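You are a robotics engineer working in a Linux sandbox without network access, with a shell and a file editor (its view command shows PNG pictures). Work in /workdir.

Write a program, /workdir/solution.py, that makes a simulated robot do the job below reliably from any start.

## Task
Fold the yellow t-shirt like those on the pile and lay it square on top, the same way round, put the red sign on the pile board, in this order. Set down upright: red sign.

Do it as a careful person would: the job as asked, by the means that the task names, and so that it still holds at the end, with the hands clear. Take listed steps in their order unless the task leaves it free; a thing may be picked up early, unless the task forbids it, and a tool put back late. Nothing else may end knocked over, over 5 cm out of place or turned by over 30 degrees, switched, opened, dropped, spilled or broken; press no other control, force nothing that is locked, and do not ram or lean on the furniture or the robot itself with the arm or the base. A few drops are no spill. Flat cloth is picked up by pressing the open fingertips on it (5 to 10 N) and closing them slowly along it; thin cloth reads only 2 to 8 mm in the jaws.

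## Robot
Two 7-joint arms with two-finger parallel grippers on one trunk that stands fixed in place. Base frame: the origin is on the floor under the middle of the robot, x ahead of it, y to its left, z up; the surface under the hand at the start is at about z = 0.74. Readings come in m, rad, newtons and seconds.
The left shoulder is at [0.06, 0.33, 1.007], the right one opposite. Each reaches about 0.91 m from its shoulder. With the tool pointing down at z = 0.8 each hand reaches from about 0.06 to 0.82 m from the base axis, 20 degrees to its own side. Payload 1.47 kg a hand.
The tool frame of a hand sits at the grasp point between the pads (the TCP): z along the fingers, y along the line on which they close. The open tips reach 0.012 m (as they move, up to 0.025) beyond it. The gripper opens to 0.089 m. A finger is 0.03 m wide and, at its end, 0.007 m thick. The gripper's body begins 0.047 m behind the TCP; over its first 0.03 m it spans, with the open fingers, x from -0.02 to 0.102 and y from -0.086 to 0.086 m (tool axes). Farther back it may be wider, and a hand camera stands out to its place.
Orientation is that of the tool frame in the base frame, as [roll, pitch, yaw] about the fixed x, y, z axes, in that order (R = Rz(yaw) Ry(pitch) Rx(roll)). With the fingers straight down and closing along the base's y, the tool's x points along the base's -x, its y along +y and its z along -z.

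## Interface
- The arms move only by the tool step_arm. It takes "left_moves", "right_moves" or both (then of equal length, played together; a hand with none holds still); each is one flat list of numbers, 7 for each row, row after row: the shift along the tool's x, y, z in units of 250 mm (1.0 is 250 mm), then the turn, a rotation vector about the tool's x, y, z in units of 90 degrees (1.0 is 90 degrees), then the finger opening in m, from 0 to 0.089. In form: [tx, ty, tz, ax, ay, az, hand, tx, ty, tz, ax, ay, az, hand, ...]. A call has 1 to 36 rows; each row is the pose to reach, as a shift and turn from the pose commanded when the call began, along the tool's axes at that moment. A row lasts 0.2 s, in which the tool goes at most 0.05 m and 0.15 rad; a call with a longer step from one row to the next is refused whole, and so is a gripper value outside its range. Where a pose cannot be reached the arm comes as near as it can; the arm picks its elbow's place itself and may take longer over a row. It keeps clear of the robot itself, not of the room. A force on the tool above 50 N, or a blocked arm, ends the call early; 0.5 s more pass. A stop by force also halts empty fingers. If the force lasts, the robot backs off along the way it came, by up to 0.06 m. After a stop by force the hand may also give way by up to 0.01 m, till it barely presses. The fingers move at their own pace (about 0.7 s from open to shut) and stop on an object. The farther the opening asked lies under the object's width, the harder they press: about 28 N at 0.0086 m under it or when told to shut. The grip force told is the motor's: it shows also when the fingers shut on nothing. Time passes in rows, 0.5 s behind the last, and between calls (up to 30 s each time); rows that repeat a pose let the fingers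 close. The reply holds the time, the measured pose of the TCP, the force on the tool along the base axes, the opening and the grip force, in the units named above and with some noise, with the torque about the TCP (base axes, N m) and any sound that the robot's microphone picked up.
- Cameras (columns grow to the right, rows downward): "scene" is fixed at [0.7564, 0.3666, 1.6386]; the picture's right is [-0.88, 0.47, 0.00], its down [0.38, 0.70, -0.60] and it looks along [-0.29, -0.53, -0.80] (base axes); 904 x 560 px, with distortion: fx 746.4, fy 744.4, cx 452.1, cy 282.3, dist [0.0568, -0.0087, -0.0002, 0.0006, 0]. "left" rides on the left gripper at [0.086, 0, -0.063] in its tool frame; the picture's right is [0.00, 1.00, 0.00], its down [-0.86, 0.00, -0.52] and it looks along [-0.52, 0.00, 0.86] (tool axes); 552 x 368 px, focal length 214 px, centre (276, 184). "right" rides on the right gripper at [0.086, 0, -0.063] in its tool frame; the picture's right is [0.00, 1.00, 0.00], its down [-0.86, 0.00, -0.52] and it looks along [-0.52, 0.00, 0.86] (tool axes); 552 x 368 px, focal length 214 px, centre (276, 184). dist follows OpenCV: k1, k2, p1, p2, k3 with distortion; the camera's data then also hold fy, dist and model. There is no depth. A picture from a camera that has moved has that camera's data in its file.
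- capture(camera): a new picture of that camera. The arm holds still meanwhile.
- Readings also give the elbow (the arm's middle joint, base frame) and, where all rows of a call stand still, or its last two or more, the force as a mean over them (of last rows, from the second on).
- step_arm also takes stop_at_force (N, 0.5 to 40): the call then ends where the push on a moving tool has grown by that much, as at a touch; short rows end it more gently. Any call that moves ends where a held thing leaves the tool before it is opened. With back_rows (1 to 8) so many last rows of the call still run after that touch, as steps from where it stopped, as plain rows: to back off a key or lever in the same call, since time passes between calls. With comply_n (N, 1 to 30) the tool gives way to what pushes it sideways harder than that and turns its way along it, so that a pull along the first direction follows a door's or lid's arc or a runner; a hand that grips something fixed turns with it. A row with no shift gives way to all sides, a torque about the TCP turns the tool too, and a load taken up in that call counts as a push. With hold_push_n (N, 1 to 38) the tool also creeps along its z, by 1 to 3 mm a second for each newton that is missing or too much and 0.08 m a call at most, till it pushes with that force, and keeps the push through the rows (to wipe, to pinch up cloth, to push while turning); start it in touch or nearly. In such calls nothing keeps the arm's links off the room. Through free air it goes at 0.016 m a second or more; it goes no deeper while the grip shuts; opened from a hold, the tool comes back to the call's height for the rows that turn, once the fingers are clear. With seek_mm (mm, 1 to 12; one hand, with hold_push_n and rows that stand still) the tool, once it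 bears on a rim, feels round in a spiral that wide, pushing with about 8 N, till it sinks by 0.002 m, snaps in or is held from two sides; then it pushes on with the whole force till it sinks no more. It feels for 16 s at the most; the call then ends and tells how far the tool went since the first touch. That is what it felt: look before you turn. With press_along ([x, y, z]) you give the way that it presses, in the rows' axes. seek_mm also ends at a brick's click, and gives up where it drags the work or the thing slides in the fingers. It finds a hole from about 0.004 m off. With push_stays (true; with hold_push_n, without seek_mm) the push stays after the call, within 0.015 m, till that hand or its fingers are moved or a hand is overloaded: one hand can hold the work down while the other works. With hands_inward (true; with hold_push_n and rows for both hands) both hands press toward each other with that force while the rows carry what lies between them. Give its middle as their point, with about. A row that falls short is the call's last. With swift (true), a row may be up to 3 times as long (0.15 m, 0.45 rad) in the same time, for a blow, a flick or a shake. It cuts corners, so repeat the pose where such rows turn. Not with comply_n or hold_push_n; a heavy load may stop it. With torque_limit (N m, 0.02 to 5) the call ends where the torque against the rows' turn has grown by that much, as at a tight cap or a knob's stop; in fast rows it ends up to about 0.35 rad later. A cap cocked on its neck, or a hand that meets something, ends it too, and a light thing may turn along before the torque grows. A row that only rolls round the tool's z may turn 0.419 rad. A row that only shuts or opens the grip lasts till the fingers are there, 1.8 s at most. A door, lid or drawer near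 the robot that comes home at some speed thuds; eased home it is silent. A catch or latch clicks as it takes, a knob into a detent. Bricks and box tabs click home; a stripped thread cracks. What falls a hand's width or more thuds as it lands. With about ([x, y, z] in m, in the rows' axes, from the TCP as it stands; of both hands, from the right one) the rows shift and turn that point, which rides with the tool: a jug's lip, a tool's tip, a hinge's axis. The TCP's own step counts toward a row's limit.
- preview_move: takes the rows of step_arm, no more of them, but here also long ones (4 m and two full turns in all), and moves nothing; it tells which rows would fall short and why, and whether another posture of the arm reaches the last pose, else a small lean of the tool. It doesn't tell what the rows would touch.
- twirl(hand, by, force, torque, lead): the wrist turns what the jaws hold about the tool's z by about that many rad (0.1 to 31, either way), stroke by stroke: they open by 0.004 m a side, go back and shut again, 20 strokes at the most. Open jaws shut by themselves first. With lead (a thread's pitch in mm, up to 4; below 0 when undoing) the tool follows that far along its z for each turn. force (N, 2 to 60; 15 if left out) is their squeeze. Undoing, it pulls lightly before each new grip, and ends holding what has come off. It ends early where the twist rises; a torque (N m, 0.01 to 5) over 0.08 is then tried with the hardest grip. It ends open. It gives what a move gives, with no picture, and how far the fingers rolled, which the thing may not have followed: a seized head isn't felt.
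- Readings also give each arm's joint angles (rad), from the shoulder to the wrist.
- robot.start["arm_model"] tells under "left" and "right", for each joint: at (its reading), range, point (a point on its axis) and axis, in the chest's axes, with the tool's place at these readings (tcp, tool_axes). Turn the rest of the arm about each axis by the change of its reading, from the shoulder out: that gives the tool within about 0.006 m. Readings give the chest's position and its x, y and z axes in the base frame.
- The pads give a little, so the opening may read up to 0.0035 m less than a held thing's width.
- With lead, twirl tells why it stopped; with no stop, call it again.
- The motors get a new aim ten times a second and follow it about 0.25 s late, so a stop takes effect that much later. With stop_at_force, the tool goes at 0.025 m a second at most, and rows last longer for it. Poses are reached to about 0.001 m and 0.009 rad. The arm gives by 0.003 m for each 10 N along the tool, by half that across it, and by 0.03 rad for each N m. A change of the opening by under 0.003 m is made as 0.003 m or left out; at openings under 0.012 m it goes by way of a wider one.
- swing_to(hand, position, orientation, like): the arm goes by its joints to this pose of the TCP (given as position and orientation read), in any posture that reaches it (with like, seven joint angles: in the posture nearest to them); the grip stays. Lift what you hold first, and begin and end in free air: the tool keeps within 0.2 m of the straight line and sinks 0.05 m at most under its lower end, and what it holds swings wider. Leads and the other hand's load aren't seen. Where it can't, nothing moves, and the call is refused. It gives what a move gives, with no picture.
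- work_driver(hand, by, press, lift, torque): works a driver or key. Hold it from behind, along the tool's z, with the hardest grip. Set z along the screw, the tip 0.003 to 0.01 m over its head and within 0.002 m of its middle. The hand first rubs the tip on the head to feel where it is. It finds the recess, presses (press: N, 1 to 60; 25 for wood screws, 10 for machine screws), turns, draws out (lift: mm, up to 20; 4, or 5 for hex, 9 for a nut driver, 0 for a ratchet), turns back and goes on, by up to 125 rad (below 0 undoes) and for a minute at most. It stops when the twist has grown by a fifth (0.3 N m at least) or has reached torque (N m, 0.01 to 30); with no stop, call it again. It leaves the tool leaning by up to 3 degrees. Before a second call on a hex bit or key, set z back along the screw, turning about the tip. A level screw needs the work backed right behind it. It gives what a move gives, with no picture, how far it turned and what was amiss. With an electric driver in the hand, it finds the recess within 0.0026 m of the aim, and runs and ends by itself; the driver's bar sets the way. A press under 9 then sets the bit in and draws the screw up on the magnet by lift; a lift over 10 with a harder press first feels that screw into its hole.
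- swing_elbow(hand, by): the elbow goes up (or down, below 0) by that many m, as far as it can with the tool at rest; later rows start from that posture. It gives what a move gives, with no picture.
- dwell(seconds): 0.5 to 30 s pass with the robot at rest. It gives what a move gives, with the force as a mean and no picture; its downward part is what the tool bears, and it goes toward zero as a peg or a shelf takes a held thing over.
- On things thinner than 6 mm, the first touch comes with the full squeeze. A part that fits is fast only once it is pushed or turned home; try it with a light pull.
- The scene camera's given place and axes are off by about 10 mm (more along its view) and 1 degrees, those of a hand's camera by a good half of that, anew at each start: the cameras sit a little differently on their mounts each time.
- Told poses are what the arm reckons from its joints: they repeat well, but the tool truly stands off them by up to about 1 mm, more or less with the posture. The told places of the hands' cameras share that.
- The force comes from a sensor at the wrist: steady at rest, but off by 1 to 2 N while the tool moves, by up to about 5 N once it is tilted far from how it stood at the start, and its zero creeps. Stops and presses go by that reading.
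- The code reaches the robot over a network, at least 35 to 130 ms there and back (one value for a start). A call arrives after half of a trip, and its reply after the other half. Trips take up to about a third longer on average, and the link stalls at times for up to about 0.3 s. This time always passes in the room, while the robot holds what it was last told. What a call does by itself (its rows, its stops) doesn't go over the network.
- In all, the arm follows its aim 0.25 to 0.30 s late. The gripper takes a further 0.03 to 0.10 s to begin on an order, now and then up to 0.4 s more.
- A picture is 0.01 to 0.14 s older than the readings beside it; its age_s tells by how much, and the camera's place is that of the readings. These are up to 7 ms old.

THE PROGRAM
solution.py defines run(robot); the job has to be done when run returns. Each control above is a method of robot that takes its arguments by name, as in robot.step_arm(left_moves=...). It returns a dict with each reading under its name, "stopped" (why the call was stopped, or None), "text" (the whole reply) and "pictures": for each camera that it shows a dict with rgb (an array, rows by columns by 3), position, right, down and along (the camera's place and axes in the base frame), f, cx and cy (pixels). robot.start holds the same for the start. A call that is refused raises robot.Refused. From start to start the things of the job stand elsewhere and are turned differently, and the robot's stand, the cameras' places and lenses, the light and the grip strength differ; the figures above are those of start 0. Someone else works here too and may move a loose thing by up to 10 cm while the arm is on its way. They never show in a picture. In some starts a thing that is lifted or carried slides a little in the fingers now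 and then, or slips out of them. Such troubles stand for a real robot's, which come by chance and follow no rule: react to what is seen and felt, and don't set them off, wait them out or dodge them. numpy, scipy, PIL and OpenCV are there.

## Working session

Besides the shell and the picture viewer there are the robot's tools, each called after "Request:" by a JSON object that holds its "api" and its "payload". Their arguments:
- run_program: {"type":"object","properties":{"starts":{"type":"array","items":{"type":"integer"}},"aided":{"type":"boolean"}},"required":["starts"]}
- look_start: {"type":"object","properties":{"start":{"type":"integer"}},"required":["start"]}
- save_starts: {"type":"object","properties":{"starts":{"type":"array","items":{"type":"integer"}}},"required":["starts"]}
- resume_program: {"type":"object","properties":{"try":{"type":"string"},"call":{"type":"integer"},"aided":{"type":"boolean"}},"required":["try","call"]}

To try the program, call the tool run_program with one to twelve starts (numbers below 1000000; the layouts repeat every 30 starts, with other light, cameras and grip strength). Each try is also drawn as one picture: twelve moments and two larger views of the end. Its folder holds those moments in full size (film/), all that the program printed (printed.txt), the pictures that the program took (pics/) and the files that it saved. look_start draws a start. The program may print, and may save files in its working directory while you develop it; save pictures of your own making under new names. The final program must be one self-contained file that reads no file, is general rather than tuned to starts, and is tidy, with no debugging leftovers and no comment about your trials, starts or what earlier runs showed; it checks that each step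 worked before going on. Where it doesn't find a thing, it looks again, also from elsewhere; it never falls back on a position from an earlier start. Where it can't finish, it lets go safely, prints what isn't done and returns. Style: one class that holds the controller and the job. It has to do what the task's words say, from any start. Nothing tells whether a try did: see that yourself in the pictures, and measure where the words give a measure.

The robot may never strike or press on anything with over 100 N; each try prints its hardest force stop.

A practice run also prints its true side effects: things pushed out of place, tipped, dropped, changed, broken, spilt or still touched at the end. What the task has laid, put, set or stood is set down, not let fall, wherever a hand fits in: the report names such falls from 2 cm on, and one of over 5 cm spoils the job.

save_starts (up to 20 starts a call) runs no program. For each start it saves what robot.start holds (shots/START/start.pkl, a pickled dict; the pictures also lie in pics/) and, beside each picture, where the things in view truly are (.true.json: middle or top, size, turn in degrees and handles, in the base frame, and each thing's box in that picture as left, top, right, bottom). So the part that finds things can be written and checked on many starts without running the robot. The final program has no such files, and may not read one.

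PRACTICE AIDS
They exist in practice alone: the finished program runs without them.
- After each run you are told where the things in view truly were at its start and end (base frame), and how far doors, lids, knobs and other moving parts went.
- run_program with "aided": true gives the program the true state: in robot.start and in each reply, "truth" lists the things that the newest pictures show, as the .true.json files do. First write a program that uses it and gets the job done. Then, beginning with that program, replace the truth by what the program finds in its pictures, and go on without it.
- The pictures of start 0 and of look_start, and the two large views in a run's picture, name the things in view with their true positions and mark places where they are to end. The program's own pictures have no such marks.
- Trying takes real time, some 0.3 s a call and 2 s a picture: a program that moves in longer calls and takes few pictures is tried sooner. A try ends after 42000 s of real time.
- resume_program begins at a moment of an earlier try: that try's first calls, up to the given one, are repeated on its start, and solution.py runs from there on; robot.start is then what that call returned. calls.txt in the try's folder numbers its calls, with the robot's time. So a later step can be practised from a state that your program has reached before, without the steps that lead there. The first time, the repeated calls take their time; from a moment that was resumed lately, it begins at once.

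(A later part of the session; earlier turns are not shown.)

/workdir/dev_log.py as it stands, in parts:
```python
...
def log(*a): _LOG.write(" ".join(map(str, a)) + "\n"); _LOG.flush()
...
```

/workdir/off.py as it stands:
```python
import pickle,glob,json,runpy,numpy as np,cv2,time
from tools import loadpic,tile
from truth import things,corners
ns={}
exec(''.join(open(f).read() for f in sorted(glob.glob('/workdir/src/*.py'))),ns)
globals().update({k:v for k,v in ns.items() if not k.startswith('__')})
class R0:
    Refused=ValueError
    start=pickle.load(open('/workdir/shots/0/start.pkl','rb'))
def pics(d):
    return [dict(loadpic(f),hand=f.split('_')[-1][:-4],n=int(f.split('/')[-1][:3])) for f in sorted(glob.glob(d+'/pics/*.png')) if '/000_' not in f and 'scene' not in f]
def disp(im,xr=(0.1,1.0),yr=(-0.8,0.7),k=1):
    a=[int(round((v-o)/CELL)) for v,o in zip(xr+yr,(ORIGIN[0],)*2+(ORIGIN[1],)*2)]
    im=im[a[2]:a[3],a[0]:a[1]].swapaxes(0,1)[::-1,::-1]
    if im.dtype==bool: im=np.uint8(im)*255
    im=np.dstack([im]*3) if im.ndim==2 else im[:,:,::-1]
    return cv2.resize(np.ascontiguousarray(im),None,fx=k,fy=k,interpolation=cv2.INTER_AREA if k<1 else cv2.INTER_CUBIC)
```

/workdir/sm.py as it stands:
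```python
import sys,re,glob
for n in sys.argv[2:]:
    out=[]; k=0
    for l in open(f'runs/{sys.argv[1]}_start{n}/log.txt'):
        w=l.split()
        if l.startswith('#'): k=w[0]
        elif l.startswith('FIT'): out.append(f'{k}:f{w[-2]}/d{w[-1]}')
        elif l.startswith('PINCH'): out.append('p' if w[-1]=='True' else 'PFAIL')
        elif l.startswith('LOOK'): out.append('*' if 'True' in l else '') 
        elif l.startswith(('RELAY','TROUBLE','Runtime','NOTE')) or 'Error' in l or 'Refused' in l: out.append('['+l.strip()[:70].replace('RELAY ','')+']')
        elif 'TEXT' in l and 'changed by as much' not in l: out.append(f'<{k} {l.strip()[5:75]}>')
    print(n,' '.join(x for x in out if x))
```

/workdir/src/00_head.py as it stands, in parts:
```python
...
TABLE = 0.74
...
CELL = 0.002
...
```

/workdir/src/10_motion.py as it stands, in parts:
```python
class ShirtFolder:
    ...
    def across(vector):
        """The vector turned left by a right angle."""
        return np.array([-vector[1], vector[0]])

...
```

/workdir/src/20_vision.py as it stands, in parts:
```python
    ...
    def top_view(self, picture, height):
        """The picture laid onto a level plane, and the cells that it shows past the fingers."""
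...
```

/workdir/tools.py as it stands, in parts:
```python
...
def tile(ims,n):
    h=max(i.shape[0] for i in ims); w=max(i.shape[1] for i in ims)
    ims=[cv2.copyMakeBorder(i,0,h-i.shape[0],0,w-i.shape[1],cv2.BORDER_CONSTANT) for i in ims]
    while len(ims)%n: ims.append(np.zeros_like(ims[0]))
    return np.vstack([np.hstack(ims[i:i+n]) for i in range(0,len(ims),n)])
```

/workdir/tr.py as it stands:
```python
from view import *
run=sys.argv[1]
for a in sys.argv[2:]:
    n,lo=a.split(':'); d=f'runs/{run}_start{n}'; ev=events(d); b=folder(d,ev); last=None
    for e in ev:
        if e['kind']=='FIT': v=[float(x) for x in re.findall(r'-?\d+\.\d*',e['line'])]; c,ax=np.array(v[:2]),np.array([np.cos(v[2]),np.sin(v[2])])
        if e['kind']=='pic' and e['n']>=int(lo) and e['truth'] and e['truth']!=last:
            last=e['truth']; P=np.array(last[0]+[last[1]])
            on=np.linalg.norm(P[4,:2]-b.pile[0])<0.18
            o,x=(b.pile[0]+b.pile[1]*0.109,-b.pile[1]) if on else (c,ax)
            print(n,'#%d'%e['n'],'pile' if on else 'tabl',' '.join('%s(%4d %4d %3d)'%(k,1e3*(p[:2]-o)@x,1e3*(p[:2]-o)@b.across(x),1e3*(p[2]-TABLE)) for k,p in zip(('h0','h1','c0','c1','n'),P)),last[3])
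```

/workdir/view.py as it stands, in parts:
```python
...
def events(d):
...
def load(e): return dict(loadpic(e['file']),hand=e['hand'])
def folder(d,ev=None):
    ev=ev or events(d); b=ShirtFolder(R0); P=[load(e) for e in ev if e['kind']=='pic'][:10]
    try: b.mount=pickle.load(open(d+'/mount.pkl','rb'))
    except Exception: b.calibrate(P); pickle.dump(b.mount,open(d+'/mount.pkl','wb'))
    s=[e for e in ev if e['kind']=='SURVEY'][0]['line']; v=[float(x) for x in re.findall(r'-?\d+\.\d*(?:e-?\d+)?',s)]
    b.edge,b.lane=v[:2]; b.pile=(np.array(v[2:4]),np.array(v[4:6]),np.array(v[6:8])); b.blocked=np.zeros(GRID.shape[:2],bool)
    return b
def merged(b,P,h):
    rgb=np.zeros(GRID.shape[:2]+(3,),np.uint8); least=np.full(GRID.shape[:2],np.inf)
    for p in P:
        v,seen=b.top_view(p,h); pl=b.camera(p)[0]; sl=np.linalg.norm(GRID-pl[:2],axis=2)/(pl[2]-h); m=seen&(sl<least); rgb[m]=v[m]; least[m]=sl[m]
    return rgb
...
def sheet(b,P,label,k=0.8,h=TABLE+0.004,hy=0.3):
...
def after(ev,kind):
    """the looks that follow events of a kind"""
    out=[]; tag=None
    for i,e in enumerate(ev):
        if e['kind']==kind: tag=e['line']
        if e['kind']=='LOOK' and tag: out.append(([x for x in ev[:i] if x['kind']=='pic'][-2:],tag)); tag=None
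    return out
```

```bash
cd /workdir; python sm.py 011 0 1 2 3 7 8 11 12 14 19 24 29; grep -n -B12 -A6 "TEXT.*force\|TEXT.*stopped" runs/011_start8/log.txt | tail -60 | cut -c1-330
```

```text
0 <#31 stopped in row 11 (right hand): the held thing left the tool; the comm> #47:f3.386/d0.521 p p p #66:f0.874/d0.274 p p #80:f0.509/d0.044 [(0.145, 0.02)] p #89:f0.073/d0.251 [(0.18, 0.016)] p #98:f0.05/d0.237 p p p p p [NOTE package [0.223 0.209] fill 0.84 misfit 0.034] p [NOTE offset 0.024] [NOTE Not done: the shirt isn't folded neatly on the pile]
1 #33:f3.453/d0.634 p p p #53:f0.855/d0.073 [(0.145, 0.02)] p #62:f0.113/d0.242 [(0.18, 0.016)] p #71:f0.052/d0.231 p p p p PFAIL PFAIL PFAIL [NOTE Starting over: the hem couldn't be pinched] [TROUBLE the hem couldn't be pinched] [NOTE Stopped: the shirt couldn't be folded] [NOTE Not done: the shirt isn't folded neatly on the pile; the sign isn]
2 #33:f3.522/d0.656 p p p #53:f0.747/d0.078 [(0.145, 0.02)] p #62:f0.14/d0.295 [(0.18, 0.016)] p #71:f0.049/d0.228 p p p p p [NOTE package [0.234 0.186] fill 0.89 misfit 0.021] p [NOTE offset 0.044] [NOTE Not done: the shirt isn't folded neatly on the pile]
3 #33:f3.53/d0.571 p p p #53:f0.868/d0.258 p p * #66:f0.352/d0.092 [(0.145, 0.02)] p #75:f0.088/d0.246 [(0.18, 0.016)] p #84:f0.045/d0.226 p p p p p [NOTE package [0.209 0.179] fill 0.93 misfit 0.013] p [NOTE offset 0.008] [NOTE Done.]
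7 #35:f3.359/d0.618 p p p #54:f0.553/d0.071 [(0.145, 0.02)] p #63:f0.104/d0.291 [(0.18, 0.016)] PFAIL #69:f0.105/d0.291 [(0.18, 0.016)] PFAIL #75:f0.108/d0.289 [(0.18, 0.016)] PFAIL #81:f0.114/d0.285 p p #95:f0.602/d0.032 [(0.145, 0.02)] p #104:f0.097/d0.249 [(0.18, 0.016)] p #113:f0.045/d0.222 p p p p p [NOTE package [0.227 0.197] fill 0.90 misfit 0.020] p [NOTE offset 0.019] [NOTE Done.]
8 #33:f3.529/d0.542 p p p #53:f0.981/d0.197 p p p * #73:f0.188/d0.201 p p * #87:f0.469/d0.039 [(0.145, 0.02)] p #96:f0.075/d0.229 [(0.18, 0.016)] p #105:f0.042/d0.215 <#109 stops so far: 1, the hardest at 115 N> <#109 stopped in row 18 (left hand): the force on the tool passed its limit > [NOTE Starting over: the hand was stopped on its way down] [TROUBLE the hand was stopped on its way down] <#110 stops so far: 1, the hardest at 115 N> <#111 stops so far: 1, the hardest at 115 N> <#112 stops so far: 1, the hardest at 115 N> <#113 stops so far: 1, the hardest at 115 N> [NOTE Stopped: the shirt couldn't be folded] <#114 stops so far: 1, the hardest at 115 N> <#115 stops so far: 1, the hardest at 115 N> [NOTE Not done: the shirt isn't folded neatly on the pile; the sign isn]
11 #33:f3.47/d0.637 p p p #53:f0.558/d0.042 [(0.145, 0.02)] p #62:f0.075/d0.263 [(0.18, 0.016)] p #71:f0.04/d0.239 p p p p PFAIL PFAIL PFAIL [NOTE Starting over: the hem couldn't be pinched] [TROUBLE the hem couldn't be pinched] [NOTE Stopped: the shirt couldn't be folded] [NOTE Not done: the shirt isn't folded neatly on the pile; the sign isn]
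12 #33:f3.445/d0.538 p p p #53:f0.556/d0.311 p p * #67:f0.468/d0.032 [(0.145, 0.02)] p #76:f0.085/d0.23 [(0.18, 0.016)] p #85:f0.04/d0.247 PFAIL p p p p PFAIL p [NOTE package [0.205 0.205] fill 0.91 misfit 0.019] p [NOTE offset 0.022] [NOTE Not done: the shirt isn't folded neatly on the pile]
14 #33:f3.397/d0.635 p p p #53:f0.779/d0.069 [(0.145, 0.02)] p #62:f0.08/d0.237 [(0.18, 0.016)] p #71:f0.037/d0.227 p p p p PFAIL PFAIL PFAIL [NOTE Starting over: the hem couldn't be pinched] [TROUBLE the hem couldn't be pinched] [NOTE Stopped: the shirt couldn't be folded] [NOTE Not done: the shirt isn't folded neatly on the pile; the sign isn]
19 #33:f3.508/d0.54 p p p #53:f0.788/d0.157 p p #66:f1.067/d0.457 p p p * #86:f0.476/d0.054 [(0.145, 0.02)] p #95:f0.062/d0.226 [(0.18, 0.016)] p #104:f0.045/d0.21 p p p p p [NOTE package [0.221 0.184] fill 0.89 misfit 0.020] p [NOTE offset 0.012] <#173 stopped in row 8 (right hand): the held thing left the tool; the comma> [NOTE Done.]
24 #33:f3.399/d1.533 p p p #53:f0.777/d0.278 p p #67:f0.646/d0.029 [(0.145, 0.02)] p #76:f0.106/d0.218 [(0.18, 0.016)] p #85:f0.076/d0.221 [(0.18, 0.016)] p #94:f0.061/d0.225 p p p p PFAIL PFAIL PFAIL [NOTE Starting over: the hem couldn't be pinched] [TROUBLE the hem couldn't be pinched] [NOTE Stopped: the shirt couldn't be folded] [NOTE Not done: the shirt isn't folded neatly on the pile; the sign isn]
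29 #33:f3.298/d0.616 p p p * #53:f0.721/d0.084 [(0.145, 0.02)] p #62:f0.07/d0.257 [(0.18, 0.016)] p #71:f0.046/d0.228 p p p p p [NOTE package [0.207 0.193] fill 0.92 misfit 0.018] p [NOTE offset 0.019] [NOTE Done.]
62-LOOK area 0.0702 star False lane 0.086
--
70-#59 t=131.4 real=65 n=17 | r [0.666, 0.112, 0.775] w=0.0451 g=0.1 f=[0.0, 0.4, 0.1] q=[0.7, 1.1, -0.1, 0.9, 0.0, 0.9, 0.4]
71-#60 t=134.7 real=58 n=8 | r [0.669, 0.114, 0.77] w=0.0044 g=17.0 f=[0.2, 2.2, 6.1] q=[0.7, 1.1, -0.1, 0.9, 0.0, 0.9, 0.4]
72-PINCH {'right': [0.667, 0.112, -0.28, 0.96]} True
73-#61 t=136.4 real=35 n=5 | l [0.355, 0.206, 0.973] w=0.0297 g=0.1 f=[0.0, -0.1, 0.6] q=[0.5, -0.6, -0.3, 2.6, 0.2, 1.0, -1.1]
74-#62 t=143.7 real=109 n=33 | l [0.552, 0.465, 1.053] w=0.0889 g=0.0 f=[-0.4, -0.4, 0.2] q=[0.3, 0.1, -0.6, 1.7, 0.1, 1.4, -1.9] | r [0.356, -0.032, 0.979] w=0.004 g=27.9 f=[-0.5, -0.1, -0.5] q=[0.8, -0.3, -0.1, 2.4, 0.3, 0.9, -0.7]
75-#63 t=145.4 real=24 n=6 | l [0.64, 0.244, 1.023] w=0.0889 g=0.0 f=[0.0, -0.2, 0.8] q=[0.4, 0.4, -0.5, 1.4, 0.5, 1.4, -1.7]
76-#64 pic left ([[0.445, -0.031, 0.742], [0.656, 0.007, 0.749], [0.639, 0.099, 0.741], [0.355, -0.028, 0.956]], [0.482, -0.01, 0.785], 0.32, 0.97)
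77-#65 t=149.8 real=60 n=18 | l [0.637, 0.088, 0.77] w=0.0449 g=0.0 f=[-0.7, -0.3, 0.5] q=[0.8, 0.9, -0.6, 1.5, 0.6, 0.9, -0.0]
78-#66 t=153.4 real=59 n=8 | l [0.638, 0.085, 0.767] w=0.0035 g=26.3 f=[-1.0, -1.5, 6.7] q=[0.8, 0.9, -0.6, 1.5, 0.6, 0.9, -0.0]
79-PINCH {'left': [0.637, 0.087, 0.116, 0.993]} True
80-#67 t=157.6 real=75 n=18 | l [0.633, 0.283, 1.137] w=0.0033 g=26.3 f=[-0.8, -1.3, -0.5] q=[0.5, 0.1, -0.6, 1.6, 0.6, 1.2, -1.8] | r [0.633, -0.109, 1.14] w=0.004 g=27.8 f=[0.0, 0.8, -0.4] q=[0.6, 0.1, -0.3, 1.6, 0.4, 1.0, -1.5]
81-#68 t=159.2 real=28 n=11 | l [0.634, 0.299, 1.137] w=0.0035 g=26.0 f=[-1.2, -2.4, -0.2] q=[0.5, 0.1, -0.6, 1.6, 0.6, 1.2, -1.9] | r [0.632, -0.126, 1.141] w=0.004 g=28.2 f=[-0.3, 1.8, -0.3] q=[0.6, 0.1, -0.4, 1.6, 0.4, 1.0, -1.5]
82:      TEXT stopped in row 3 (left hand): the force on the tool changed by as much as was asked; the commanded pose now lies on the row's line, as far along as the tool got
83-#69 t=164.3 real=90 n=22 | l [0.438, 0.296, 0.784] w=0.0033 g=26.2 f=[0.0, -1.0, 0.3] q=[0.5, 0.1, -0.5, 2.5, 0.8, 0.7, -2.3] | r [0.441, -0.122, 0.782] w=0.004 g=28.5 f=[-0.3, 1.0, 0.2] q=[0.5, 0.2, -0.1, 2.5, 1.0, 0.5, -2.0]
84-#70 t=166.6 real=32 n=6 | l [0.398, 0.296, 0.904] w=0.0304 g=0.1 f=[-0.4, 0.3, -0.3] q=[0.4, -0.4, -0.5, 2.6, 0.3, 0.9, -1.9] | r [0.402, -0.122, 0.902] w=0.0297 g=0.1 f=[0.2, -0.4, 0.1] q=[0.5, -0.2, -0.1, 2.6, 0.6, 0.7, -1.6]
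85-#71 t=168.5 real=6 n=6 | l [0.61, 0.264, 1.063] w=0.0889 g=0.0 f=[-0.1, -0.1, 0.3] q=[0.4, 0.3, -0.5, 1.5, 0.5, 1.5, -1.7] | r [0.611, -0.092, 1.062] w=0.0889 g=0.0 f=[-0.1, 0.4, -0.2] q=[0.4, 0.3, -0.1, 1.4, 0.4, 1.4, -1.4]
86-#72 pic left ([[0.727, -0.07, 0.742], [0.727, 0.249, 0.743], [0.419, 0.329, 0.745], [0.432, -0.134, 0.76]], [0.477, 0.108, 0.749], 0.78, 0.773)
87-#73 pic right ([[0.727, -0.07, 0.742], [0.727, 0.249, 0.743], [0.419, 0.329, 0.745], [0.432, -0.134, 0.76]], [0.477, 0.108, 0.749], 0.78, 0.773)
88-LOOK area 0.1137 star True lane 0.086
89-FIT [ 0.298  0.094 -0.001] 0.188 0.201
90-#74 t=172.2 real=7 n=14 | l [0.714, -0.048, 0.772] w=0.0449 g=0.0 f=[-0.9, -0.6, 0.0] q=[0.7, 1.2, -0.4, 0.9, 0.5, 0.9, -0.3] | r [0.55, -0.293, 1.054] w=0.0889 g=0.1 f=[-0.2, -0.3, -0.3] q=[0.3, 0.0, -0.2, 1.7, 0.0, 1.4, -1.5]
91-#75 t=175.6 real=53 n=8 | l [0.715, -0.052, 0.77] w=0.004 g=19.4 f=[0.0, 0.5, 6.7] q=[0.7, 1.2, -0.4, 0.9, 0.5, 0.9, -0.3]
92-PINCH {'left': [0.712, -0.051, 0.583, 0.812]} True
93-#76 t=181.2 real=100 n=25 | l [0.355, 0.205, 0.98] w=0.004 g=18.7 f=[0.1, -0.2, 0.2] q=[0.9, -0.8, -0.6, 2.6, -0.1, 1.1, -0.8] | r [0.55, -0.295, 1.055] w=0.0889 g=0.1 f=[-0.2, -0.6, 0.1] q=[0.3, 0.0, -0.2, 1.7, 0.0, 1.4, -1.5]
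94-#77 t=183.2 real=28 n=6 | r [0.641, -0.072, 1.022] w=0.0889 g=0.1 f=[0.2, -0.1, 0.7] q=[0.4, 0.5, -0.2, 1.3, 0.4, 1.3, -1.4]
95-#78 pic right ([[0.36, 0.185, 0.956], [0.541, 0.2, 0.79], [0.684, 0.126, 0.745], [0.509, 0.112, 0.745]], [0.537, 0.132, 0.742], 0.24, 0.97)
96-#79 t=187.5 real=73 n=18 | r [0.67, 0.142, 0.773] w=0.0449 g=0.1 f=[-0.1, -0.3, 0.6] q=[0.9, 1.2, -0.4, 1.0, 0.3, 0.8, 0.4]
97-#80 t=190.9 real=80 n=8 | r [0.674, 0.146, 0.77] w=0.004 g=20.8 f=[-1.2, -0.1, 7.2] q=[0.9, 1.2, -0.4, 0.9, 0.3, 0.8, 0.4]
98-PINCH {'right': [0.671, 0.143, -0.231, 0.973]} True
99-#81 t=194.8 real=92 n=16 | l [0.633, 0.292, 1.14] w=0.004 g=18.4 f=[-0.7, -1.1, -0.7] q=[1.8, -0.4, -1.6, 1.6, 0.0, 1.1, -1.5] | r [0.633, -0.121, 1.136] w=0.0035 g=19.8 f=[0.1, 0.5, -0.2] q=[0.5, 0.1, -0.2, 1.6, 0.4, 1.0, -1.5]
100-#82 t=196.9 real=44 n=10 | l [0.632, 0.32, 1.141] w=0.004 g=18.6 f=[-0.9, -2.4, -0.6] q=[1.7, -0.4, -1.6, 1.6, -0.0, 1.1, -1.5] | r [0.632, -0.149, 1.137] w=0.0035 g=20.2 f=[-0.3, 1.7, 0.1] q=[0.4, 0.1, -0.2, 1.6, 0.4, 1.0, -1.5]
101:      TEXT stopped in row 4 (left hand): the force on the tool changed by as much as was asked; the commanded pose now lies on the row's line, as far along as the tool got
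102-#83 t=201.9 real=103 n=22 | l [0.44, 0.315, 0.783] w=0.0035 g=17.8 f=[0.1, -0.9, 1.0] q=[1.6, -0.6, -1.8, 2.5, -0.2, 0.6, -1.6] | r [0.439, -0.145, 0.784] w=0.0035 g=19.6 f=[0.6, 1.2, 0.0] q=[0.3, 0.2, 0.0, 2.5, 0.9, 0.5, -2.0]
103-#84 t=203.9 real=26 n=6 | l [0.4, 0.315, 0.904] w=0.0297 g=0.1 f=[0.0, 0.1, 0.7] q=[0.9, -0.7, -1.1, 2.6, -0.2, 0.9, -1.5] | r [0.399, -0.146, 0.903] w=0.0297 g=0.1 f=[0.2, -0.4, 0.4] q=[0.4, -0.3, -0.1, 2.6, 0.6, 0.8, -1.7]
104-#85 t=205.9 real=2 n=6 | l [0.611, 0.265, 1.062] w=0.0889 g=0.1 f=[-1.0, -0.2, -0.1] q=[2.2, -0.5, -1.9, 1.5, -0.2, 1.4, -1.3] | r [0.61, -0.093, 1.063] w=0.0889 g=0.0 f=[0.0, -0.2, -0.1] q=[0.3, 0.3, -0.1, 1.4, 0.4, 1.3, -1.4]
105-#86 pic left ([[0.396, 0.319, 0.746], [0.566, 0.114, 0.749], [0.415, -0.169, 0.754], [0.697, 0.19, 0.757]], [0.621, -0.051, 0.742], 0.69, 0.764)
106-#87 pic right ([[0.396, 0.319, 0.746], [0.566, 0.114, 0.749], [0.415, -0.169, 0.754], [0.697, 0.19, 0.757]], [0.621, -0.051, 0.742], 0.69, 0.764)
107-LOOK area 0.0983 star True lane 0.086
--
129-#102 t=245.5 real=13 n=6 | l [0.434, 0.285, 0.903] w=0.0304 g=0.0 f=[-0.5, 0.4, 0.0] q=[1.3, -0.8, -1.3, 2.5, -0.5, 0.9, -1.2] | r [0.434, -0.114, 0.903] w=0.0304 g=0.0 f=[-0.8, 0.1, 0.5] q=[0.0, -0.1, 0.4, 2.4, 0.7, 0.8, -1.7]
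130-#103 t=247.3 real=2 n=6 | l [0.612, 0.265, 1.063] w=0.0889 g=0.0 f=[0.3, 0.2, -0.6] q=[2.1, -0.7, -1.7, 1.5, -0.4, 1.4, -1.2] | r [0.611, -0.092, 1.063] w=0.0889 g=0.0 f=[0.1, 0.3, -0.2] q=[0.0, 0.3, 0.3, 1.4, 0.2, 1.3, -1.3]
131-#104 pic left ([[0.826, 0.255, 0.742], [0.828, -0.044, 0.742], [0.5, -0.161, 0.746], [0.517, 0.307, 0.755]], [0.412, 0.08, 0.742], 0.97, 0.765)
132-#105 pic right ([[0.826, 0.255, 0.742], [0.828, -0.044, 0.742], [0.5, -0.161, 0.746], [0.517, 0.307, 0.755]], [0.412, 0.08, 0.742], 0.97, 0.765)
133-LOOK area 0.1424 star False lane 0.086
134-FIT [0.395 0.09  0.005] 0.042 0.215
135-#106 t=248.3 real=1 n=1 | l [0.61, 0.264, 1.063] w=0.0889 g=0.0 f=[-0.4, 0.2, 0.1] q=[2.1, -0.7, -1.7, 1.5, -0.4, 1.4, -1.2] | r [0.611, -0.092, 1.063] w=0.0889 g=0.0 f=[-0.6, 0.3, 0.0] q=[0.0, 0.3, 0.3, 1.4, 0.2, 1.3, -1.3]
136-#107 pic left ([[0.826, 0.255, 0.742], [0.828, -0.044, 0.742], [0.5, -0.161, 0.746], [0.517, 0.307, 0.755]], [0.412, 0.08, 0.742], 0.97, 0.765)
137-#108 pic right ([[0.826, 0.255, 0.742], [0.828, -0.044, 0.742], [0.5, -0.161, 0.746], [0.517, 0.307, 0.755]], [0.412, 0.08, 0.742], 0.97, 0.765)
138-LOOK area 0.1422 star False lane 0.086
139-#109 t=252.6 real=7 n=19 | l [0.514, 0.293, 0.806] w=0.04 g=0.0 f=[-0.4, -0.5, -0.2] q=[2.2, -0.4, -2.1, 2.3, -0.5, 0.7, 0.5] | r [0.549, -0.294, 1.056] w=0.0889 g=0.0 f=[-0.7, -0.3, 0.0] q=[-0.1, 0.0, 0.2, 1.7, -0.0, 1.4, -1.5]
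140-      TEXT stops so far: 1, the hardest at 115 N
141:      TEXT stopped in row 18 (left hand): the force on the tool passed its limit at 115 N (the readings are from after the stop); the commanded pose is now the measured one
142-NOTE Starting over: the hand was stopped on its way down
143-TROUBLE the hand was stopped on its way down
144-#110 t=256.6 real=4 n=17 | l [0.55, 0.466, 1.054] w=0.0889 g=0.2 f=[-0.1, -0.8, 0.3] q=[1.8, -0.2, -2.0, 1.7, -0.2, 1.4, -1.7] | r [0.549, -0.294, 1.055] w=0.0889 g=0.0 f=[0.1, -0.3, 0.4] q=[-0.1, 0.0, 0.2, 1.7, -0.0, 1.4, -1.5]
145-      TEXT stops so far: 1, the hardest at 115 N
146-#111 t=257.4 real=1 n=1 | l [0.55, 0.467, 1.055] w=0.0889 g=0.1 f=[-0.2, -0.3, 0.4] q=[1.8, -0.2, -2.0, 1.7, -0.2, 1.4, -1.7] | r [0.551, -0.294, 1.055] w=0.0889 g=0.1 f=[-0.2, -0.2, 0.3] q=[-0.1, 0.0, 0.2, 1.7, -0.0, 1.4, -1.5]
147-      TEXT stops so far: 1, the hardest at 115 N
```

```bash
cd /workdir && python view.py all 011 c=2 k=1.4 8:107-108 && cp v/a.png v/b.png && python view.py looks 011 c=5 k=1.0 8:107-108 3:85-140
```

```text
(no output)
```

View /workdir/v/b.png

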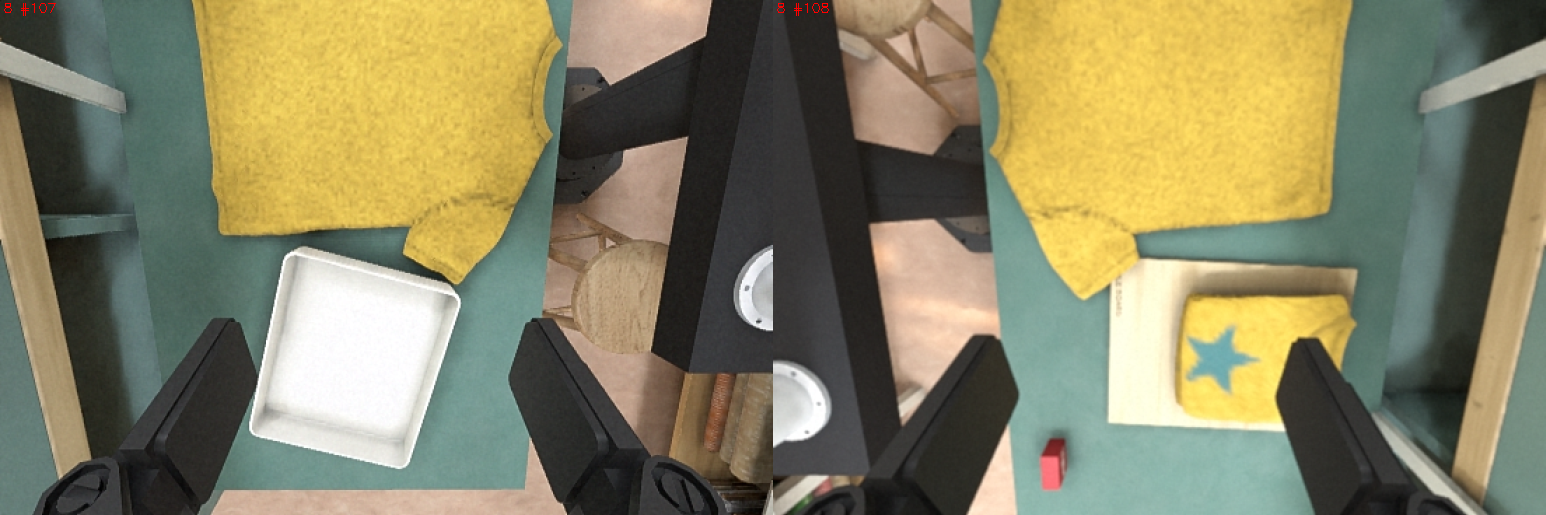

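View /workdir/v/a.png

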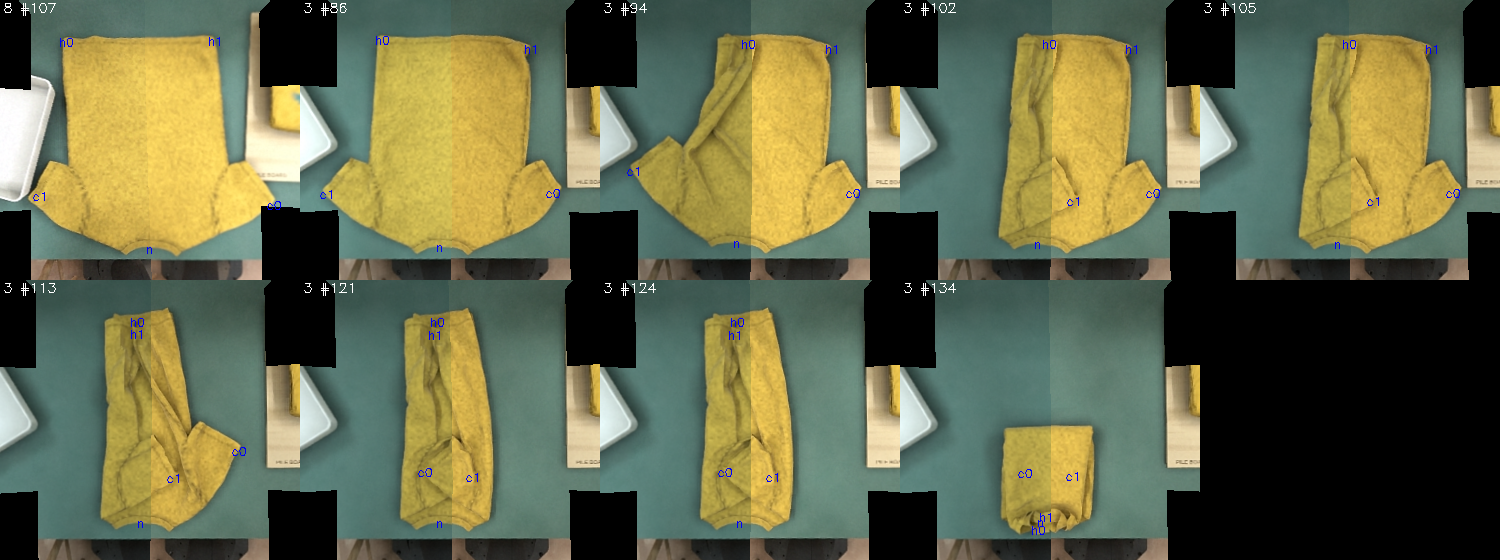

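```bash
cd /workdir && cat > fin.py <<'E'
"""per start: lengthwise fold, package, and the pile at the end"""
from view import *
ims=[]; run=sys.argv[1]
for n in sys.argv[2:]:
    d=f'runs/{run}_start{n}'; ev=events(d); b=folder(d,ev)
    H=after(ev,'HALF')
    if not H: continue
    P=H[-1][0]; y=P[-1]['truth'][1][1] if P[-1]['truth'] else b.lane
    im=disp(merged(b,[load(p) for p in P],TABLE+0.008),(b.edge-.02,b.edge+.48),(y-.14,y+.14),1.25); cv2.putText(im,n,(3,12),0,0.45,(255,255,255),1); ims.append(im)
    i=[i for i,e in enumerate(ev) if e['line' if 'line' in e else 'kind'].startswith('NOTE package')]
    if not i: ims+=[im[:9]*0]*2; continue
    P=[x for x in ev[:i[-1]] if x['kind']=='pic'][-2:]
    ims.append(disp(merged(b,[load(p) for p in P],TABLE+0.015),(b.edge-.04,b.edge+.28),(y-.15,y+.15),1.95))
    i=[i for i,e in enumerate(ev) if e.get('line','').startswith('NOTE offset')]
    if not i: ims+=[im[:9]*0]; continue
    e=[x for x in ev[:i[-1]] if x['kind']=='pic'][-1]; c=b.pile[0]; im=disp(b.top_view(load(e),0.80)[0],(c[0]-.16,c[0]+.16),(c[1]-.15,c[1]+.15),1.95)
    q=[c+s*b.pile[1]*b.pile[2][0]/2+t*b.across(b.pile[1])*b.pile[2][1]/2 for s,t in ((1,1),(1,-1),(-1,-1),(-1,1))]
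    cv2.polylines(im,[np.int32([[(c[1]+.15-y)/CELL*1.95,(c[0]+.16-x)/CELL*1.95] for x,y in q])],True,(0,0,255),1); ims.append(im)
rows=[]
h=max(i.shape[0] for i in ims); W=[max(i.shape[1] for i in ims[k::3]) for k in range(3)]
ims=[cv2.copyMakeBorder(i,0,h-i.shape[0],0,W[k%3]-i.shape[1],0) for k,i in enumerate(ims)]
cv2.imwrite('v/a.png',tile([np.hstack(ims[k:k+3]) for k in range(0,len(ims),3)],2))
E
python fin.py 011 0 7 12 29 3 19 2 1 11 14 24; python tr.py 011 0:130 7:140 12:130 29:100 3:120 19:135 2:100 | grep -v "^$" | cut -c1-130
```

```text
0 #132 tabl h0( 416   34  24) h1( 399   -9  14) c0( 141  -32  15) c1( 112  -51  14) n(  21   -5   2) 0.792
0 #135 tabl h0( 416   34  24) h1( 398   -9  14) c0( 142  -33  15) c1( 112  -54  13) n(  21   -5   2) 0.786
0 #143 tabl h0(  36   39  34) h1(  59  -20   5) c0( 141  -35  15) c1( 110  -55  12) n(  21   -5   2) 0.783
0 #146 tabl h0(   2   50   5) h1(  59  -20   6) c0( 142  -35  15) c1( 111  -55  12) n(  21   -5   2) 0.781
0 #153 pile h0(  24  -94  20) h1(  17   98  38) c0( 139   31  65) c1(  55   10  67) n(   1    6  52) 0.826
0 #157 pile h0(  24  -92  20) h1(  16   97  38) c0( 138   31  66) c1(  54   10  66) n(   0    5  52) 0.824
7 #142 tabl h0( 428   21  12) h1( 407  -23  12) c0( 139 -233   7) c1( 118  -42  19) n(  28   -5   2) 0.771
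7 #147 tabl h0( 428   21  12) h1( 407  -19  10) c0( 117   44  20) c1( 117  -34  15) n(  29   -5   2) 0.773
7 #150 tabl h0( 428   21  12) h1( 407  -19  10) c0( 121   60  22) c1( 117  -33  15) n(  29   -1   2) 0.771
7 #158 tabl h0(  50   35  34) h1(  14  -47  26) c0( 112   64  15) c1( 114  -33  15) n(  28    0   2) 0.784
7 #161 tabl h0( -12   38  -5) h1(   4  -49  17) c0( 113   64  15) c1( 114  -33  15) n(  28    0   2) 0.781
7 #168 pile h0( 112  -77  74) h1( 120   93  84) c0( 111  -57 192) c1(  98   33 183) n(  87    4 102) 1.043
7 #170 pile h0(   3  -93  52) h1(  23  102  29) c0( 105  -53  60) c1(  81   27  59) n(   9    0  55) 0.83
7 #174 pile h0(   3  -93  52) h1(  22  102  29) c0( 103  -54  59) c1(  82   28  59) n(  11   -2  55) 0.823
12 #131 tabl h0( 418   24   9) h1( 401  -33  30) c0( 135   -7  18) c1( 119   27  16) n(  18    2   2) 0.776
12 #137 tabl h0( 415   11  11) h1( 398  -36  33) c0( 136   -8  18) c1( 119   27  16) n(  18    2   2) 0.781
12 #142 tabl h0(  44   35  33) h1(  38  -20   4) c0( 135   -7  18) c1( 118   26  15) n(  18    2   2) 0.784
12 #145 tabl h0(  11   45   9) h1(  38  -20   4) c0( 135   -6  18) c1( 119   27  14) n(  18    2   2) 0.786
12 #152 pile h0(  54  -72  52) h1(  18   68  60) c0(  85    8  56) c1( 110  -26  61) n(   0    1  55) 0.827
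12 #156 pile h0(  63  -76  57) h1(  22   67  61) c0(  87    7  56) c1( 116  -27  63) n(  11   -4  52) 0.828
12 #169 pile h0(  63  -76  57) h1(  22   67  61) c0(  86    7  56) c1( 116  -27  63) n(  11   -4  52) 0.828
29 #100 tabl h0( 424    3   9) h1( 419  -28  15) c0( 145 -216   2) c1( 115  -42  15) n(  18   -4   2) 0.767
29 #105 tabl h0( 424    3   9) h1( 417  -25  14) c0( 124   30  14) c1( 116  -38  16) n(  18   -4   2) 0.771
29 #108 tabl h0( 424    3   9) h1( 417  -26  14) c0( 123   32  12) c1( 115  -41  13) n(  18   -4   2) 0.771
29 #116 tabl h0(  31    5  19) h1(  21  -46  19) c0( 120   31  12) c1( 115  -42  12) n(  17   -6   2) 0.783
29 #119 tabl h0(  21    8   5) h1(  11  -58  10) c0( 121   31  12) c1( 115  -42  12) n(  17   -6   2) 0.783
29 #126 pile h0(  20  -87  55) h1(  20  100  36) c0(  83  -22  57) c1(  64   19  72) n(  -4   -2  52) 0.824
29 #130 pile h0(  20  -87  55) h1(  21  100  35) c0(  83  -22  57) c1(  69   20  72) n(   2    0  52) 0.823
3 #121 tabl h0( 423   28   9) h1( 398   31  30) c0( 122   45  17) c1( 116  -50  10) n(  21    6   2) 0.781
3 #129 tabl h0(  35   15  33) h1(  32    1   3) c0( 119   45  13) c1( 117  -51  10) n(  22    4   2) 0.785
3 #132 tabl h0(   8   16   5) h1(  33    1   3) c0( 120   45  13) c1( 117  -50  10) n(  23    4   2) 0.783
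3 #139 pile h0(  17  -30  63) h1(  20    7  62) c0(  64  -31  63) c1(  84   41  69) n(   6   -9  52) 0.829
3 #143 pile h0(  18  -29  63) h1(  21    8  61) c0(  65  -30  63) c1(  86   42  68) n(   9   -7  53) 0.824
19 #138 tabl h0( 421   20  10) h1( 423    3  20) c0( 130   19  18) c1( 127  -42  13) n(  19    8   2) 0.773
19 #141 tabl h0( 421   20  10) h1( 423    3  20) c0( 125   31  18) c1( 127  -35  11) n(  19    8   2) 0.772
19 #149 tabl h0(  45   27  33) h1(  42  -14   3) c0( 118   31  15) c1( 125  -37   7) n(  18    8   2) 0.781
19 #152 tabl h0(   4   27   2) h1(  42  -14   4) c0( 118   31  16) c1( 125  -37   7) n(  18    8   2) 0.778
19 #159 pile h0(  15  -50  60) h1(  17   28  62) c0(  76  -31  58) c1(  85   35  71) n(  -3  -12  52) 0.826
19 #163 pile h0(  18  -51  56) h1(  19   31  60) c0(  79  -31  60) c1(  91   35  70) n(   9  -10  52) 0.825
2 #100 tabl h0( 429    8  20) h1( 430 -108  19) c0( 135   23  28) c1( 119  -39  19) n(  21   -6   2) 0.778
2 #105 tabl h0( 430   11  21) h1( 413  -47  31) c0( 135   23  28) c1( 118  -40  19) n(  21   -6   2) 0.779
2 #108 tabl h0( 431   13  20) h1( 425  -59  10) c0( 135   23  28) c1( 118  -40  19) n(  21   -6   2) 0.778
2 #116 tabl h0(  82   14  26) h1(  69  -54  27) c0( 125   27  26) c1( 115  -41  14) n(  20   -5   2) 0.799
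2 #119 tabl h0(  82   16  25) h1(  67  -48  21) c0( 127   27  27) c1( 116  -41  15) n(  20   -5   2) 0.8
2 #126 pile h0(  52  -75  60) h1(  74   95  41) c0(  56  -30  53) c1(  45   43  70) n( -22   12  29) 0.827
2 #130 pile h0(  51  -75  62) h1(  74   97  41) c0(  57  -29  54) c1(  50   45  69) n( -18   19  33) 0.829
```

View /workdir/v/a.png

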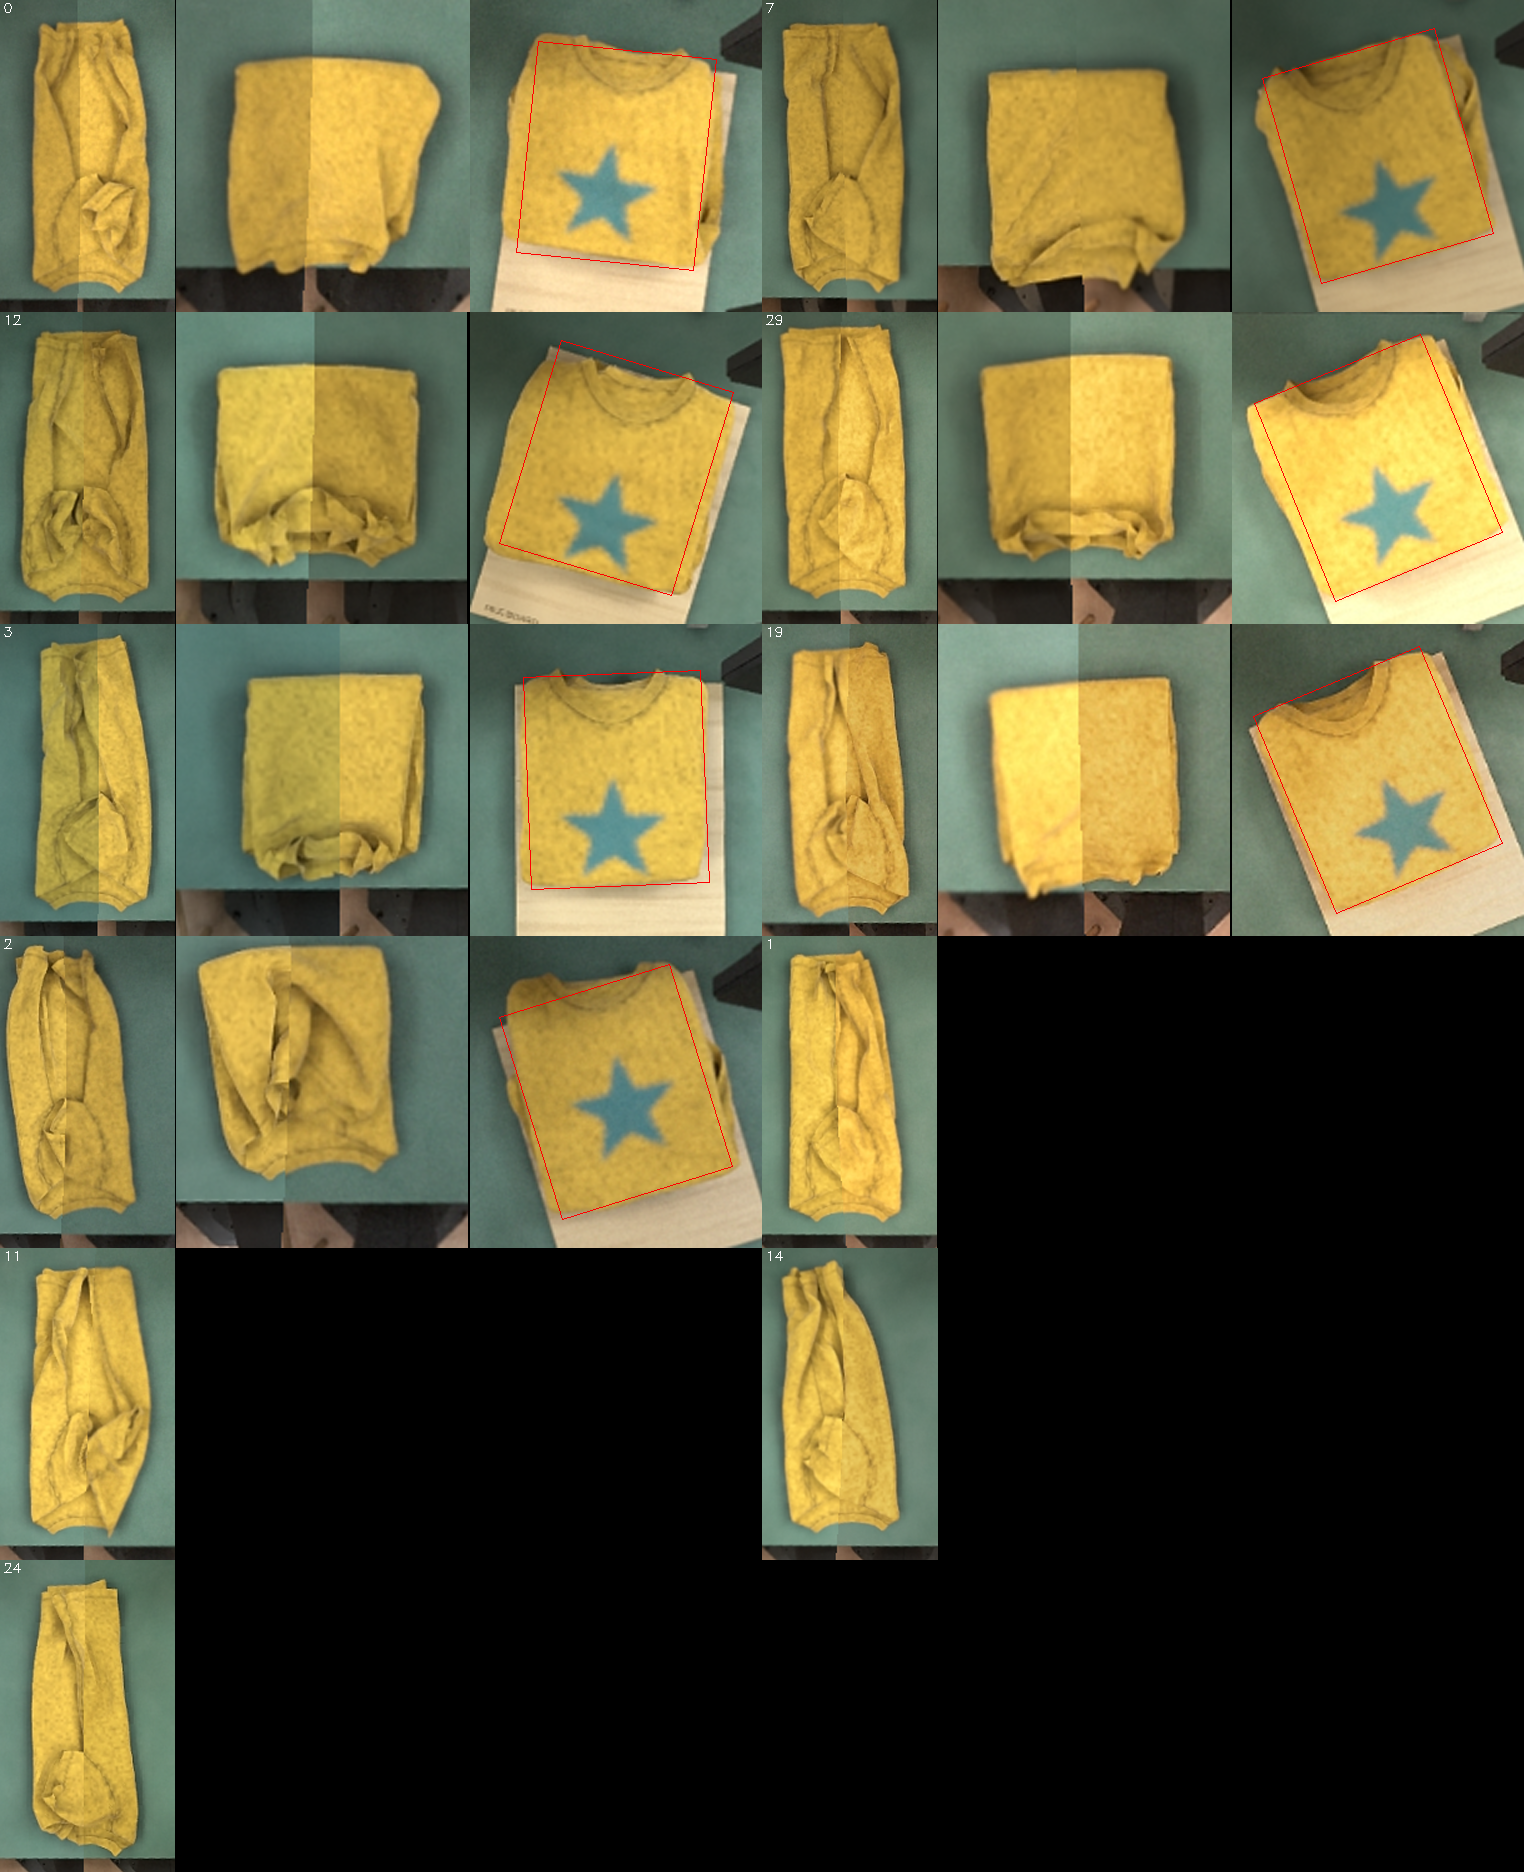

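```bash
cd /workdir && cat > pf.py <<'E'
"""pf.py RUN N[:lo-hi].. [all]: looks before (failed) pinches, with the pinch drawn"""
from view import *
ims=[]; run=sys.argv[1]; every='all' in sys.argv; K=1.0; cols=7
for a in sys.argv[2:]:
    if a=='all': continue
    if a.startswith('c='): cols=int(a[2:]); continue
    n,_,sel=a.partition(':'); lo,hi=[int(x) for x in sel.split('-')] if sel else (0,9999)
    d=f'runs/{run}_start{n}'; ev=events(d); b=folder(d,ev); last=None
    lines=open(d+'/log.txt').read().split('\n'); W=[]
    for i,l in enumerate(lines):
        if l.startswith('PINCH'):
            k=[j for j in range(i) if re.match(r'#\d+ t=',lines[j])][-2 if l.endswith('False') else -1]
            W.append(' '.join(re.findall(r'w=([\d.]+)',lines[k])))
    j=-1
    for i,e in enumerate(ev):
        if e['kind']=='LOOK': last=[x for x in ev[:i] if x['kind']=='pic'][-2:]
        if e['kind']=='PINCH':
            j+=1
            if not(every or e['line'].endswith('False')) or not lo<=last[0]['n']<=hi: continue
            s=ast.literal_eval(e['line'][6:e['line'].rindex('}')+1]); im=sheet(b,last,f"{n} #{last[0]['n']} {W[j]}",K,hy=0.27)
            lane=b.lane if abs(b.lane-0.07)<0.08 else 0.1
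            for v in s.values():
                p=np.array(v[:2]); q=p+0.04*np.array(v[2:]); f=lambda p:(int((lane+.27-p[1])/CELL*K),int((b.edge+.52-p[0])/CELL*K))
                cv2.line(im,f(p),f(q),(0,0,255),1); cv2.circle(im,f(p),2,(0,0,255),1)
            ims.append(im)
cv2.imwrite('v/a.png',tile(ims,cols))
E
python pf.py 011 all 11:72-125 24:95-145 1:72-125 7:60-70 12:86-92 0:99-130
```

```text
(no output)
```

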